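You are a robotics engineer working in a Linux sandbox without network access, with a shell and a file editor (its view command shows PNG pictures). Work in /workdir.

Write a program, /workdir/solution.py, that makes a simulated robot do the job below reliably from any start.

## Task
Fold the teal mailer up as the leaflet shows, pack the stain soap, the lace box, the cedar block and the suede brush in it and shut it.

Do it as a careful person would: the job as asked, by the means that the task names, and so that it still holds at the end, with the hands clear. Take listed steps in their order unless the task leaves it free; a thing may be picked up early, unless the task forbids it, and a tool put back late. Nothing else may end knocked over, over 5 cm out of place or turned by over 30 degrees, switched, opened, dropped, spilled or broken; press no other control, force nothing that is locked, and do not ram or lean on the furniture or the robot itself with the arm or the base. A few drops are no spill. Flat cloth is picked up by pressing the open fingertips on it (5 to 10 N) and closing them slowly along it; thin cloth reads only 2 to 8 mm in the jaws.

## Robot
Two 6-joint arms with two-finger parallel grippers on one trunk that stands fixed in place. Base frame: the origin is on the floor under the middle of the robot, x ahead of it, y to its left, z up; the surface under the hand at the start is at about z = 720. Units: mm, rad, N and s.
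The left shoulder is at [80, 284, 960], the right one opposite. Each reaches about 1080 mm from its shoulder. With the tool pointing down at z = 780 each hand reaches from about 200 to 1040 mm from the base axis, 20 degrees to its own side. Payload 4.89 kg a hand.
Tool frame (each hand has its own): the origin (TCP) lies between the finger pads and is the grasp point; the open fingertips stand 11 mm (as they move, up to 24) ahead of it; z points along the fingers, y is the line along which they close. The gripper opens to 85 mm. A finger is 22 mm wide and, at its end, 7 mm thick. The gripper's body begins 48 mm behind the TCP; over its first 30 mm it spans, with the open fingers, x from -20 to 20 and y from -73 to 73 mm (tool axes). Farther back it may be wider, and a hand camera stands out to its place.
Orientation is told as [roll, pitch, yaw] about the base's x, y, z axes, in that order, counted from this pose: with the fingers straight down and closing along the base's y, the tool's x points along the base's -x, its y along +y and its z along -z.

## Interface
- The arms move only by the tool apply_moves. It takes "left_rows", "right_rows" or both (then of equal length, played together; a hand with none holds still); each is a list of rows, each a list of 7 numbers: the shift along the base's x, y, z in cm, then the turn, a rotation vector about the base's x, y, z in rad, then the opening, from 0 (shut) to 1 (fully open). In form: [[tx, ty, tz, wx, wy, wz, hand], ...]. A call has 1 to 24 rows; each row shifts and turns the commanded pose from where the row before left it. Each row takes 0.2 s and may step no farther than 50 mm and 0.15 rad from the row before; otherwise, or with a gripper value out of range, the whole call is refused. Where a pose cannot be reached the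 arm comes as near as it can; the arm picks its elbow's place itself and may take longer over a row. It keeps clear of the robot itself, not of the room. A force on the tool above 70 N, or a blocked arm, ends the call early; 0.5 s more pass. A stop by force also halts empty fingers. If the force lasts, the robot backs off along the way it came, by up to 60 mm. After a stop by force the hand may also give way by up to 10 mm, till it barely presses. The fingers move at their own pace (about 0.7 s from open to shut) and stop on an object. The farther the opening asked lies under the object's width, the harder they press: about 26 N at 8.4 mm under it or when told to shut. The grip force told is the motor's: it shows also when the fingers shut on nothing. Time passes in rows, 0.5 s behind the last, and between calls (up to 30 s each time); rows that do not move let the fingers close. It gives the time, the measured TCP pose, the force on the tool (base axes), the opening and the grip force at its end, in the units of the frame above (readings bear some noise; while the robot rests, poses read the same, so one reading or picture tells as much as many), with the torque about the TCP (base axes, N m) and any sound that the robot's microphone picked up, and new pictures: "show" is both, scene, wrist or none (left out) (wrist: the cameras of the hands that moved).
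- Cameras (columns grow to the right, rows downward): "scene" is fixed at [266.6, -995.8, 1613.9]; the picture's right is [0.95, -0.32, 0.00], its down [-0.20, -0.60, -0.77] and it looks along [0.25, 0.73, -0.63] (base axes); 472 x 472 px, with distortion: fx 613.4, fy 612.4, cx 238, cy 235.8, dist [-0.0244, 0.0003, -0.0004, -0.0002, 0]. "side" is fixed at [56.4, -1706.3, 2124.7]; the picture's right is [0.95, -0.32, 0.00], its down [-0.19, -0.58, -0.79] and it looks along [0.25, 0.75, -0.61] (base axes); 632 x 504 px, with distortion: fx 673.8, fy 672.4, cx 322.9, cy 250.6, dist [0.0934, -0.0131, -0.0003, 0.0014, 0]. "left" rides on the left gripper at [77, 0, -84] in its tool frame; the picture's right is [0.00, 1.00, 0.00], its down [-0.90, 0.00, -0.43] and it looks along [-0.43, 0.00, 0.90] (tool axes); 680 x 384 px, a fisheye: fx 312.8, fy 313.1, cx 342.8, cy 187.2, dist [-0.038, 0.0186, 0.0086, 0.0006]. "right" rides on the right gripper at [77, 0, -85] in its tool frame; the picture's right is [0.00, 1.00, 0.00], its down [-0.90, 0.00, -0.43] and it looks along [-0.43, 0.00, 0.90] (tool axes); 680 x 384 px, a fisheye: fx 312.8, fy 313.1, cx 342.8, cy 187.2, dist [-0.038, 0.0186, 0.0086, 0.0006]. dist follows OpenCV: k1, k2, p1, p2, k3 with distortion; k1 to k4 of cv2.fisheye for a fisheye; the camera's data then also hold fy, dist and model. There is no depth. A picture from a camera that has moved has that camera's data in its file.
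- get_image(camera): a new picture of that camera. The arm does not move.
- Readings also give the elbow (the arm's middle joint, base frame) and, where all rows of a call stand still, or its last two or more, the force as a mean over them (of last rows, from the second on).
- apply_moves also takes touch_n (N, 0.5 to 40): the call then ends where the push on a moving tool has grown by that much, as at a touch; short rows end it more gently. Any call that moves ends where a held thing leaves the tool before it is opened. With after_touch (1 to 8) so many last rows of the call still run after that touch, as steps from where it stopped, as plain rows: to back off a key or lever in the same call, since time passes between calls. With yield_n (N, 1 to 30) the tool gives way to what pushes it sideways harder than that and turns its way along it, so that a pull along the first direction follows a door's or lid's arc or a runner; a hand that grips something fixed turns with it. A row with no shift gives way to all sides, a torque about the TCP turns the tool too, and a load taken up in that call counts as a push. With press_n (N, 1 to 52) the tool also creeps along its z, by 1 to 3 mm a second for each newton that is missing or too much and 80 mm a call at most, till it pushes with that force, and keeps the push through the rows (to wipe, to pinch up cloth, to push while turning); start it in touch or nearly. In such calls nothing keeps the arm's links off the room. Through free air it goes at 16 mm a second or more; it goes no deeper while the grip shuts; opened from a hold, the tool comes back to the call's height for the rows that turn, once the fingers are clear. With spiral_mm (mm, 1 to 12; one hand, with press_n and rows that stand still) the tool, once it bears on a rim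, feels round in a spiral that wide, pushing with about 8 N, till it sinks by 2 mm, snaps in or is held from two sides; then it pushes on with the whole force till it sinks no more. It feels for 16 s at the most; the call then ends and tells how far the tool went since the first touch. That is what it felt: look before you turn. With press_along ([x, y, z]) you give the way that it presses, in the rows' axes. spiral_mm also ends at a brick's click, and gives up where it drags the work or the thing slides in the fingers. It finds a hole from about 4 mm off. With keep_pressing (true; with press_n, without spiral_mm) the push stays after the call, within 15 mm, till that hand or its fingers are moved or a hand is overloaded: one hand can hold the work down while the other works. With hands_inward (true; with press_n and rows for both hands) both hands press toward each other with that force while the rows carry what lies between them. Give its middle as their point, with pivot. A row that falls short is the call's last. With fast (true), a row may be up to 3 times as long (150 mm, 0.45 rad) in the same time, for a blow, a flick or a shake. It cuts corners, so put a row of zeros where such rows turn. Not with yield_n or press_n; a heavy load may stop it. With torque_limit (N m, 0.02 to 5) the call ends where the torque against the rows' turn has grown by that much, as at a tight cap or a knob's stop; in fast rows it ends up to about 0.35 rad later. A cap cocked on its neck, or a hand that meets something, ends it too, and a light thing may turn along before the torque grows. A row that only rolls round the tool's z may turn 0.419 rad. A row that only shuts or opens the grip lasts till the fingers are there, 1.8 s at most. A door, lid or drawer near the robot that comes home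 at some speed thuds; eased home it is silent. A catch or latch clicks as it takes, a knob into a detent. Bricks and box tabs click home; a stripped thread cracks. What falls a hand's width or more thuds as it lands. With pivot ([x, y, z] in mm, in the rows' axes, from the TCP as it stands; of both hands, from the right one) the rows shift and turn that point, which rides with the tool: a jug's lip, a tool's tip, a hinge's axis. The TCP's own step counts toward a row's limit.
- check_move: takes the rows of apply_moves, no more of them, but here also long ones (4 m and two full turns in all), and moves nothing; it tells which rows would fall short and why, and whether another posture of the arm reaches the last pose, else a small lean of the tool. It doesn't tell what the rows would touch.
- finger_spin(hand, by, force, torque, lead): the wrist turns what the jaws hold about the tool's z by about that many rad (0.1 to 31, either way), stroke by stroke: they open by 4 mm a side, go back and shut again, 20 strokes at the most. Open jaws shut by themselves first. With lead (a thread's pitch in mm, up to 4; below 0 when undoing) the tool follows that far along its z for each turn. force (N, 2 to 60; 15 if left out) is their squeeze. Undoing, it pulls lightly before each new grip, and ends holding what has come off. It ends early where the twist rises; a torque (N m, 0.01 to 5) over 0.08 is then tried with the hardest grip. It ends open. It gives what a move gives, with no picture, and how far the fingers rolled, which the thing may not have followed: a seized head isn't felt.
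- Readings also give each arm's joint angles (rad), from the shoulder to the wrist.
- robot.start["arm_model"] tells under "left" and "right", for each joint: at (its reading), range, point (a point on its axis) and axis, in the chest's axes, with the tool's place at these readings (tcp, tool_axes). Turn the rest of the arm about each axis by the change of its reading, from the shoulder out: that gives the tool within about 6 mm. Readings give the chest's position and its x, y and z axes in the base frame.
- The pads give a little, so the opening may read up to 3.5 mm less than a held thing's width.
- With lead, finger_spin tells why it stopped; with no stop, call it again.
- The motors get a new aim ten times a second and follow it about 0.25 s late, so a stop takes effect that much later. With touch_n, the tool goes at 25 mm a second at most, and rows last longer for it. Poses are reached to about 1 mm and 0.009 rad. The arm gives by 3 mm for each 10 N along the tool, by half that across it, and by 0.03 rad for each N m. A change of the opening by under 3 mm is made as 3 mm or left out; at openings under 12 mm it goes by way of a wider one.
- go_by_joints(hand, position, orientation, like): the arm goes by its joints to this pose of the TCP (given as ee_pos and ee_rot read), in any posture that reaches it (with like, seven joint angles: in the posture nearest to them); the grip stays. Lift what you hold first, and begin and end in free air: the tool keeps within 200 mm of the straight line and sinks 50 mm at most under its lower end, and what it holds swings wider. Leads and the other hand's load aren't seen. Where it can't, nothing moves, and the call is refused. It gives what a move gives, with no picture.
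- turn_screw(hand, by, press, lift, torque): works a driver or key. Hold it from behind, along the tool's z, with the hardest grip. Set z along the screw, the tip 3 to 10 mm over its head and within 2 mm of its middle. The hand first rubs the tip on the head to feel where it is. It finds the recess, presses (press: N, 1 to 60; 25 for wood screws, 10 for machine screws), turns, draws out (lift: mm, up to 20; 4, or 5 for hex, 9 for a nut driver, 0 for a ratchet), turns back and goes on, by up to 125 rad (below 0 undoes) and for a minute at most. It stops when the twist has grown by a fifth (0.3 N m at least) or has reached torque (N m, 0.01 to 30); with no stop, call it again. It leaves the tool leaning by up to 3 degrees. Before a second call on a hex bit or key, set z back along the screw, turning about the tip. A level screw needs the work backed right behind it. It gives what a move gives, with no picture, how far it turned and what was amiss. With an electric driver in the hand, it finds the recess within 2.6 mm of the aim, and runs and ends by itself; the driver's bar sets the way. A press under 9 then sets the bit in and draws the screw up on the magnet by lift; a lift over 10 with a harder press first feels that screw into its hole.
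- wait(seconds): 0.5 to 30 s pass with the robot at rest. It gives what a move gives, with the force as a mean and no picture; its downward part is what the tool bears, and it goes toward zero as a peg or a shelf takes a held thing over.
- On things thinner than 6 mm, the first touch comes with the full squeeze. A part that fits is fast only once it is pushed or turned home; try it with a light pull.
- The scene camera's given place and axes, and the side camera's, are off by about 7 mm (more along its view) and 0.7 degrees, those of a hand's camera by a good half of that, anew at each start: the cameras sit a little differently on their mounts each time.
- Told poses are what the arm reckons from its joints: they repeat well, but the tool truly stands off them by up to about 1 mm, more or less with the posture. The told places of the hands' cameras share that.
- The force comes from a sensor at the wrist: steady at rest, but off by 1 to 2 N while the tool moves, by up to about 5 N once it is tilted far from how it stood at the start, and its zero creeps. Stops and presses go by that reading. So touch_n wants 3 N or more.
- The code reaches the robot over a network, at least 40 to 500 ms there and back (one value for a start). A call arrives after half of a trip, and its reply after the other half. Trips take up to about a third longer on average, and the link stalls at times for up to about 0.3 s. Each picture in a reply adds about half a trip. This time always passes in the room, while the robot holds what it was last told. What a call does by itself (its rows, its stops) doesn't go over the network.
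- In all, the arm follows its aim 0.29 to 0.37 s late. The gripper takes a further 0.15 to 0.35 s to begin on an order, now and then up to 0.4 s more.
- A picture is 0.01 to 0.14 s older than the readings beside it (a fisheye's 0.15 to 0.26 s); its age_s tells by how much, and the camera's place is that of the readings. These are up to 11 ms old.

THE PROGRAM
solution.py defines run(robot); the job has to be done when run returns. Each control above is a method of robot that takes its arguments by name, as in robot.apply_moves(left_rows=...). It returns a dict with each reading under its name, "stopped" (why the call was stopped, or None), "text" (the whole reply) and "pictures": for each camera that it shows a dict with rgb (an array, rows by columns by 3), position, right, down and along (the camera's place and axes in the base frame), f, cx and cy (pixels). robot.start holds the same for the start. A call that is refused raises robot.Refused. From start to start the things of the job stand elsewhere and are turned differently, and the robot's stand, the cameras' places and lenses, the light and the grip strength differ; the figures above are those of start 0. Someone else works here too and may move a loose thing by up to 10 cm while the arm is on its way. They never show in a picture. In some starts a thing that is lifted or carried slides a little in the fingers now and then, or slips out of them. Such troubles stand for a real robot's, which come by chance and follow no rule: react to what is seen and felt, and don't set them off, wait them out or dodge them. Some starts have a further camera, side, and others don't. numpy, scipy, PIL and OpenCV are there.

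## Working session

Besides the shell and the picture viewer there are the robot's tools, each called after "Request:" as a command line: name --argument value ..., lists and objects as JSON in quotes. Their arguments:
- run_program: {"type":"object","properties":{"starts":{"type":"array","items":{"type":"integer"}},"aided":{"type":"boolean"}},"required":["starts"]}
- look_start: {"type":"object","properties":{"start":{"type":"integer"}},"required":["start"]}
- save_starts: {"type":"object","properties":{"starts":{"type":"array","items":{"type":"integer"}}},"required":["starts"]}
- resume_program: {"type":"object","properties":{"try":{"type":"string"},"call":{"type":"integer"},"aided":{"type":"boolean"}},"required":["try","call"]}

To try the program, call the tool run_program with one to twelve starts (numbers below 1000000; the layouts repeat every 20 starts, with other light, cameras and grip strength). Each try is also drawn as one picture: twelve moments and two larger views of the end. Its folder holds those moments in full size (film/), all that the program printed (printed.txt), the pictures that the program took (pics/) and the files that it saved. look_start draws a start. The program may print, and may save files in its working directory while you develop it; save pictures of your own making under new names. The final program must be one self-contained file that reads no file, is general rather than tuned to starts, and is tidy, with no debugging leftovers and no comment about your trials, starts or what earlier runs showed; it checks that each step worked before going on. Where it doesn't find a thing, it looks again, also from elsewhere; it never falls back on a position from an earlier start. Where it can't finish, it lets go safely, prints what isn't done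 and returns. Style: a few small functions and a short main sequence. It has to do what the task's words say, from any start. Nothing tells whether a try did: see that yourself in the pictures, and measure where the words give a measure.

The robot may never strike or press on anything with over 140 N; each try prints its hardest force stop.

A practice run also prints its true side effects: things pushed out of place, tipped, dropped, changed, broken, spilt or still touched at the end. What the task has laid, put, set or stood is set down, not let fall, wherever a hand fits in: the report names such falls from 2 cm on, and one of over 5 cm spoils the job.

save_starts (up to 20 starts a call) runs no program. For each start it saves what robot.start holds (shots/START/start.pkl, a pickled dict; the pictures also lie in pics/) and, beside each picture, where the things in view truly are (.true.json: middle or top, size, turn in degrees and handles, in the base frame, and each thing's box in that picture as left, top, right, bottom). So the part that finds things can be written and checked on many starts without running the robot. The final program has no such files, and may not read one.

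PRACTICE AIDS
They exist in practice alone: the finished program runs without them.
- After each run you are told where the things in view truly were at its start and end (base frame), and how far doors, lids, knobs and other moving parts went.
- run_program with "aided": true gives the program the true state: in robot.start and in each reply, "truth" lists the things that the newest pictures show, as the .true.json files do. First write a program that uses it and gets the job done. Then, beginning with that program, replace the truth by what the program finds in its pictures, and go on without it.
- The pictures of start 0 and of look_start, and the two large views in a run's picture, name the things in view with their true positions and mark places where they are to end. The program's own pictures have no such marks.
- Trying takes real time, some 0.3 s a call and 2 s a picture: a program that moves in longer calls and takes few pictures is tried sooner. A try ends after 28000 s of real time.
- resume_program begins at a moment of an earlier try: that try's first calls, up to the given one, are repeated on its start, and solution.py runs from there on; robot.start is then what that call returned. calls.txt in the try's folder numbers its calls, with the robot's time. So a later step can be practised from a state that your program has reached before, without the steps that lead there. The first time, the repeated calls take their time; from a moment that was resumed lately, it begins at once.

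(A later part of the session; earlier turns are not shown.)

View /tmp/m3.png

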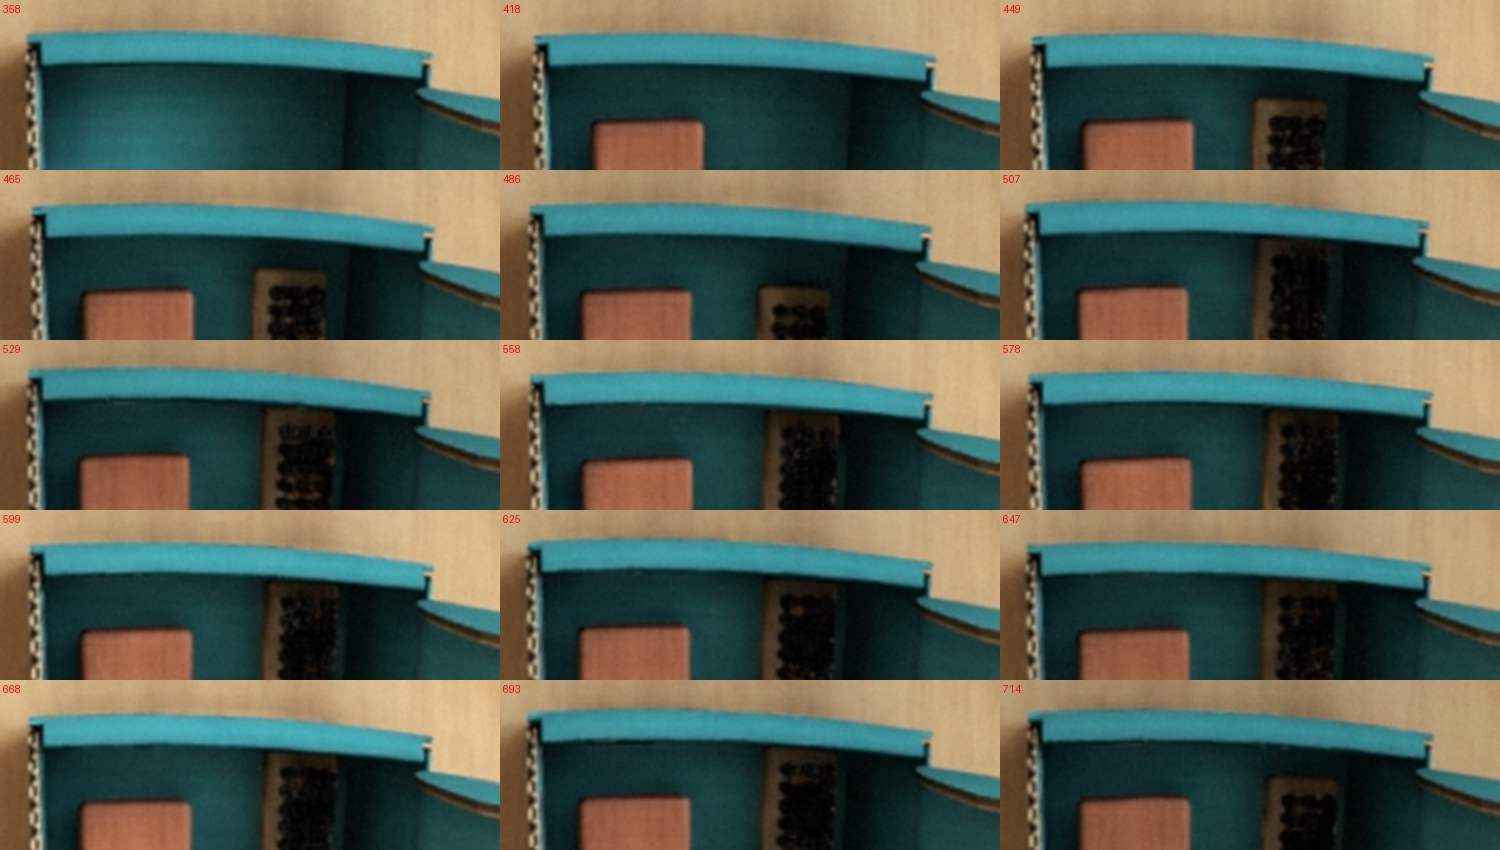

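```bash
cd /workdir && python3 -m py_compile solution.py && awk 'length>120' solution.py | wc -l && diff final_c.py solution.py; cp solution.py final_d.py
```

```text
0
385a386
>     yellowish = hue > np.where(saturation > 0.62, 38, 43)
387c388
<         return [((hue > 43) & (hue < 70) & (saturation > 0.3), 75, 44),
---
>         return [(yellowish & (hue < 70) & (saturation > 0.3), 75, 44),
403c404
<     wood = (hue > 25) & (hue < 43) & (saturation > 0.2) & (view.value > 0.16)
---
>     wood = (hue > 25) & ~yellowish & (saturation > 0.2) & (view.value > 0.16)
405c406,407
<     return [(np.clip(2 - shade / black, 0, 1), 62, 22) for black in (0.19, 0.3)] + [(wood, 73, 28)]
---
>     return [(np.clip(2 - shade / black, 0, 1), length, 22)
>             for black in (0.19, 0.3) for length in (62, 68)] + [(wood, 73, 28)]
```

Request:
run_program --starts '[451]' --aided false

```text
start 451: the program ran to its end; ended at 915 s after 538 calls; force stops 0; side effects: none; picture: runs/074_start451/film.png
truly, at the start (base frame, mm): teal mailer middle [416.0, -31.0, 721.0], turned -115.0 degrees; stain soap middle [594.0, 328.0, 738.0], turned 77.0 degrees; teal mailer inside top [420.0, -33.0, 723.0], turned -115.0 degrees; lace box middle [521.0, 341.0, 737.0], turned 71.0 degrees; cedar block middle [452.0, 369.0, 737.0], turned 77.0 degrees; suede brush middle [379.0, 382.0, 737.0], turned 71.0 degrees; goods board middle [487.0, 355.0, 724.0], turned 74.0 degrees; teal mailer left lid wing middle [626.0, -9.0, 721.0], turned to 0.0 degrees (shut 90.0, open 0.0); teal mailer left back ear middle [549.0, 42.0, 721.0], turned to 0.0 degrees (shut 90.0, open 0.0); teal mailer back wall middle [498.0, -69.0, 721.0], turned to -0.0 degrees (shut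 90.0, open 0.0); teal mailer lid middle [579.0, -107.0, 721.0], turned to 0.0 degrees (shut 90.0, open 0.0); leaflet middle [800.0, -12.0, 853.0], turned -85.0 degrees; teal mailer left outer wall middle [471.0, 85.0, 721.0], turned to 0.0 degrees (shut 90.0, open 0.0); teal mailer tuck flap middle [656.0, -143.0, 721.0], turned to -0.0 degrees (shut 90.0, open 0.0); teal mailer left wall top middle [484.0, 114.0, 721.0], turned to 0.0 degrees (shut 90.0, open 0.0); teal mailer left inner wall middle [498.0, 143.0, 721.0], turned to 0.0 degrees (shut 90.0, open 0.0)
truly, at the end (base frame, mm): teal mailer middle [497.0, -83.0, 721.0], turned -91.0 degrees; stain soap middle [526.0, -122.0, 732.0], turned 90.0 degrees; teal mailer inside top [501.0, -83.0, 723.0], turned -91.0 degrees; lace box middle [472.0, -122.0, 731.0], turned 92.0 degrees; cedar block middle [472.0, -47.0, 731.0], turned 90.0 degrees; suede brush middle [532.0, -44.0, 731.0], turned 89.0 degrees; teal mailer lid middle [497.0, -83.0, 777.0], turned to 91.2 degrees (shut 90.0, open 0.0); teal mailer front wall middle [435.0, -81.0, 750.0], turned to 89.3 degrees (shut 90.0, open 0.0); teal mailer tuck flap middle [438.0, -81.0, 749.0], turned to 88.3 degrees (shut 90.0, open 0.0); teal mailer right wall top middle [494.0, -178.0, 780.0], turned to 88.3 degrees (shut 90.0, open 0.0); teal mailer left wall top middle [499.0, 13.0, 779.0], turned to 92.5 degrees (shut 90.0, open 0.0); teal mailer right lid wing middle [495.0, -167.0, 756.0], turned to 96.7 degrees (shut 90.0, open 0.0); teal mailer left lid wing middle [499.0, 3.0, 756.0], turned to 94.8 degrees (shut 90.0, open 0.0); teal mailer right front ear middle [460.0, -177.0, 750.0], turned to 89.5 degrees (shut 90.0, open 0.0); teal mailer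 left front ear middle [464.0, 13.0, 750.0], turned to 89.5 degrees (shut 90.0, open 0.0); teal mailer right inner wall middle [494.0, -174.0, 751.0], turned to 90.9 degrees (shut 90.0, open 0.0)
truly, parts that move: teal mailer left lid wing turns from 90 (shut) to 0 (open) degrees: 0 at the start, -1.5 to 168.3 on the way, 94.8 at the end; teal mailer left back ear turns from 90 (shut) to 0 (open) degrees: 0 at the start, -4.9 to 155.7 on the way, 89.5 at the end; teal mailer back wall turns from 90 (shut) to 0 (open) degrees: -0 at the start, -0 to 137.8 on the way, 91.3 at the end; teal mailer lid turns from 90 (shut) to 0 (open) degrees: 0 at the start, -36.9 to 91.2 on the way, 91.2 at the end; teal mailer left outer wall turns from 90 (shut) to 0 (open) degrees: 0 at the start, 0 to 90.4 on the way, 89.5 at the end; teal mailer tuck flap turns from 90 (shut) to 0 (open) degrees: -0 at the start, -0 to 113.5 on the way, 88.3 at the end; teal mailer left wall top turns from 90 (shut) to 0 (open) degrees: 0 at the start, -0.4 to 93.9 on the way, 92.5 at the end; teal mailer left inner wall turns from 90 (shut) to 0 (open) degrees: 0 at the start, 0 to 128.6 on the way, 86.8 at the end
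front_wall: the panel slipped off the fingers
pack: the lace box slipped out of the fingers
pack: the cedar block slipped out of the fingers
The mailer is folded, packed and shut.
```

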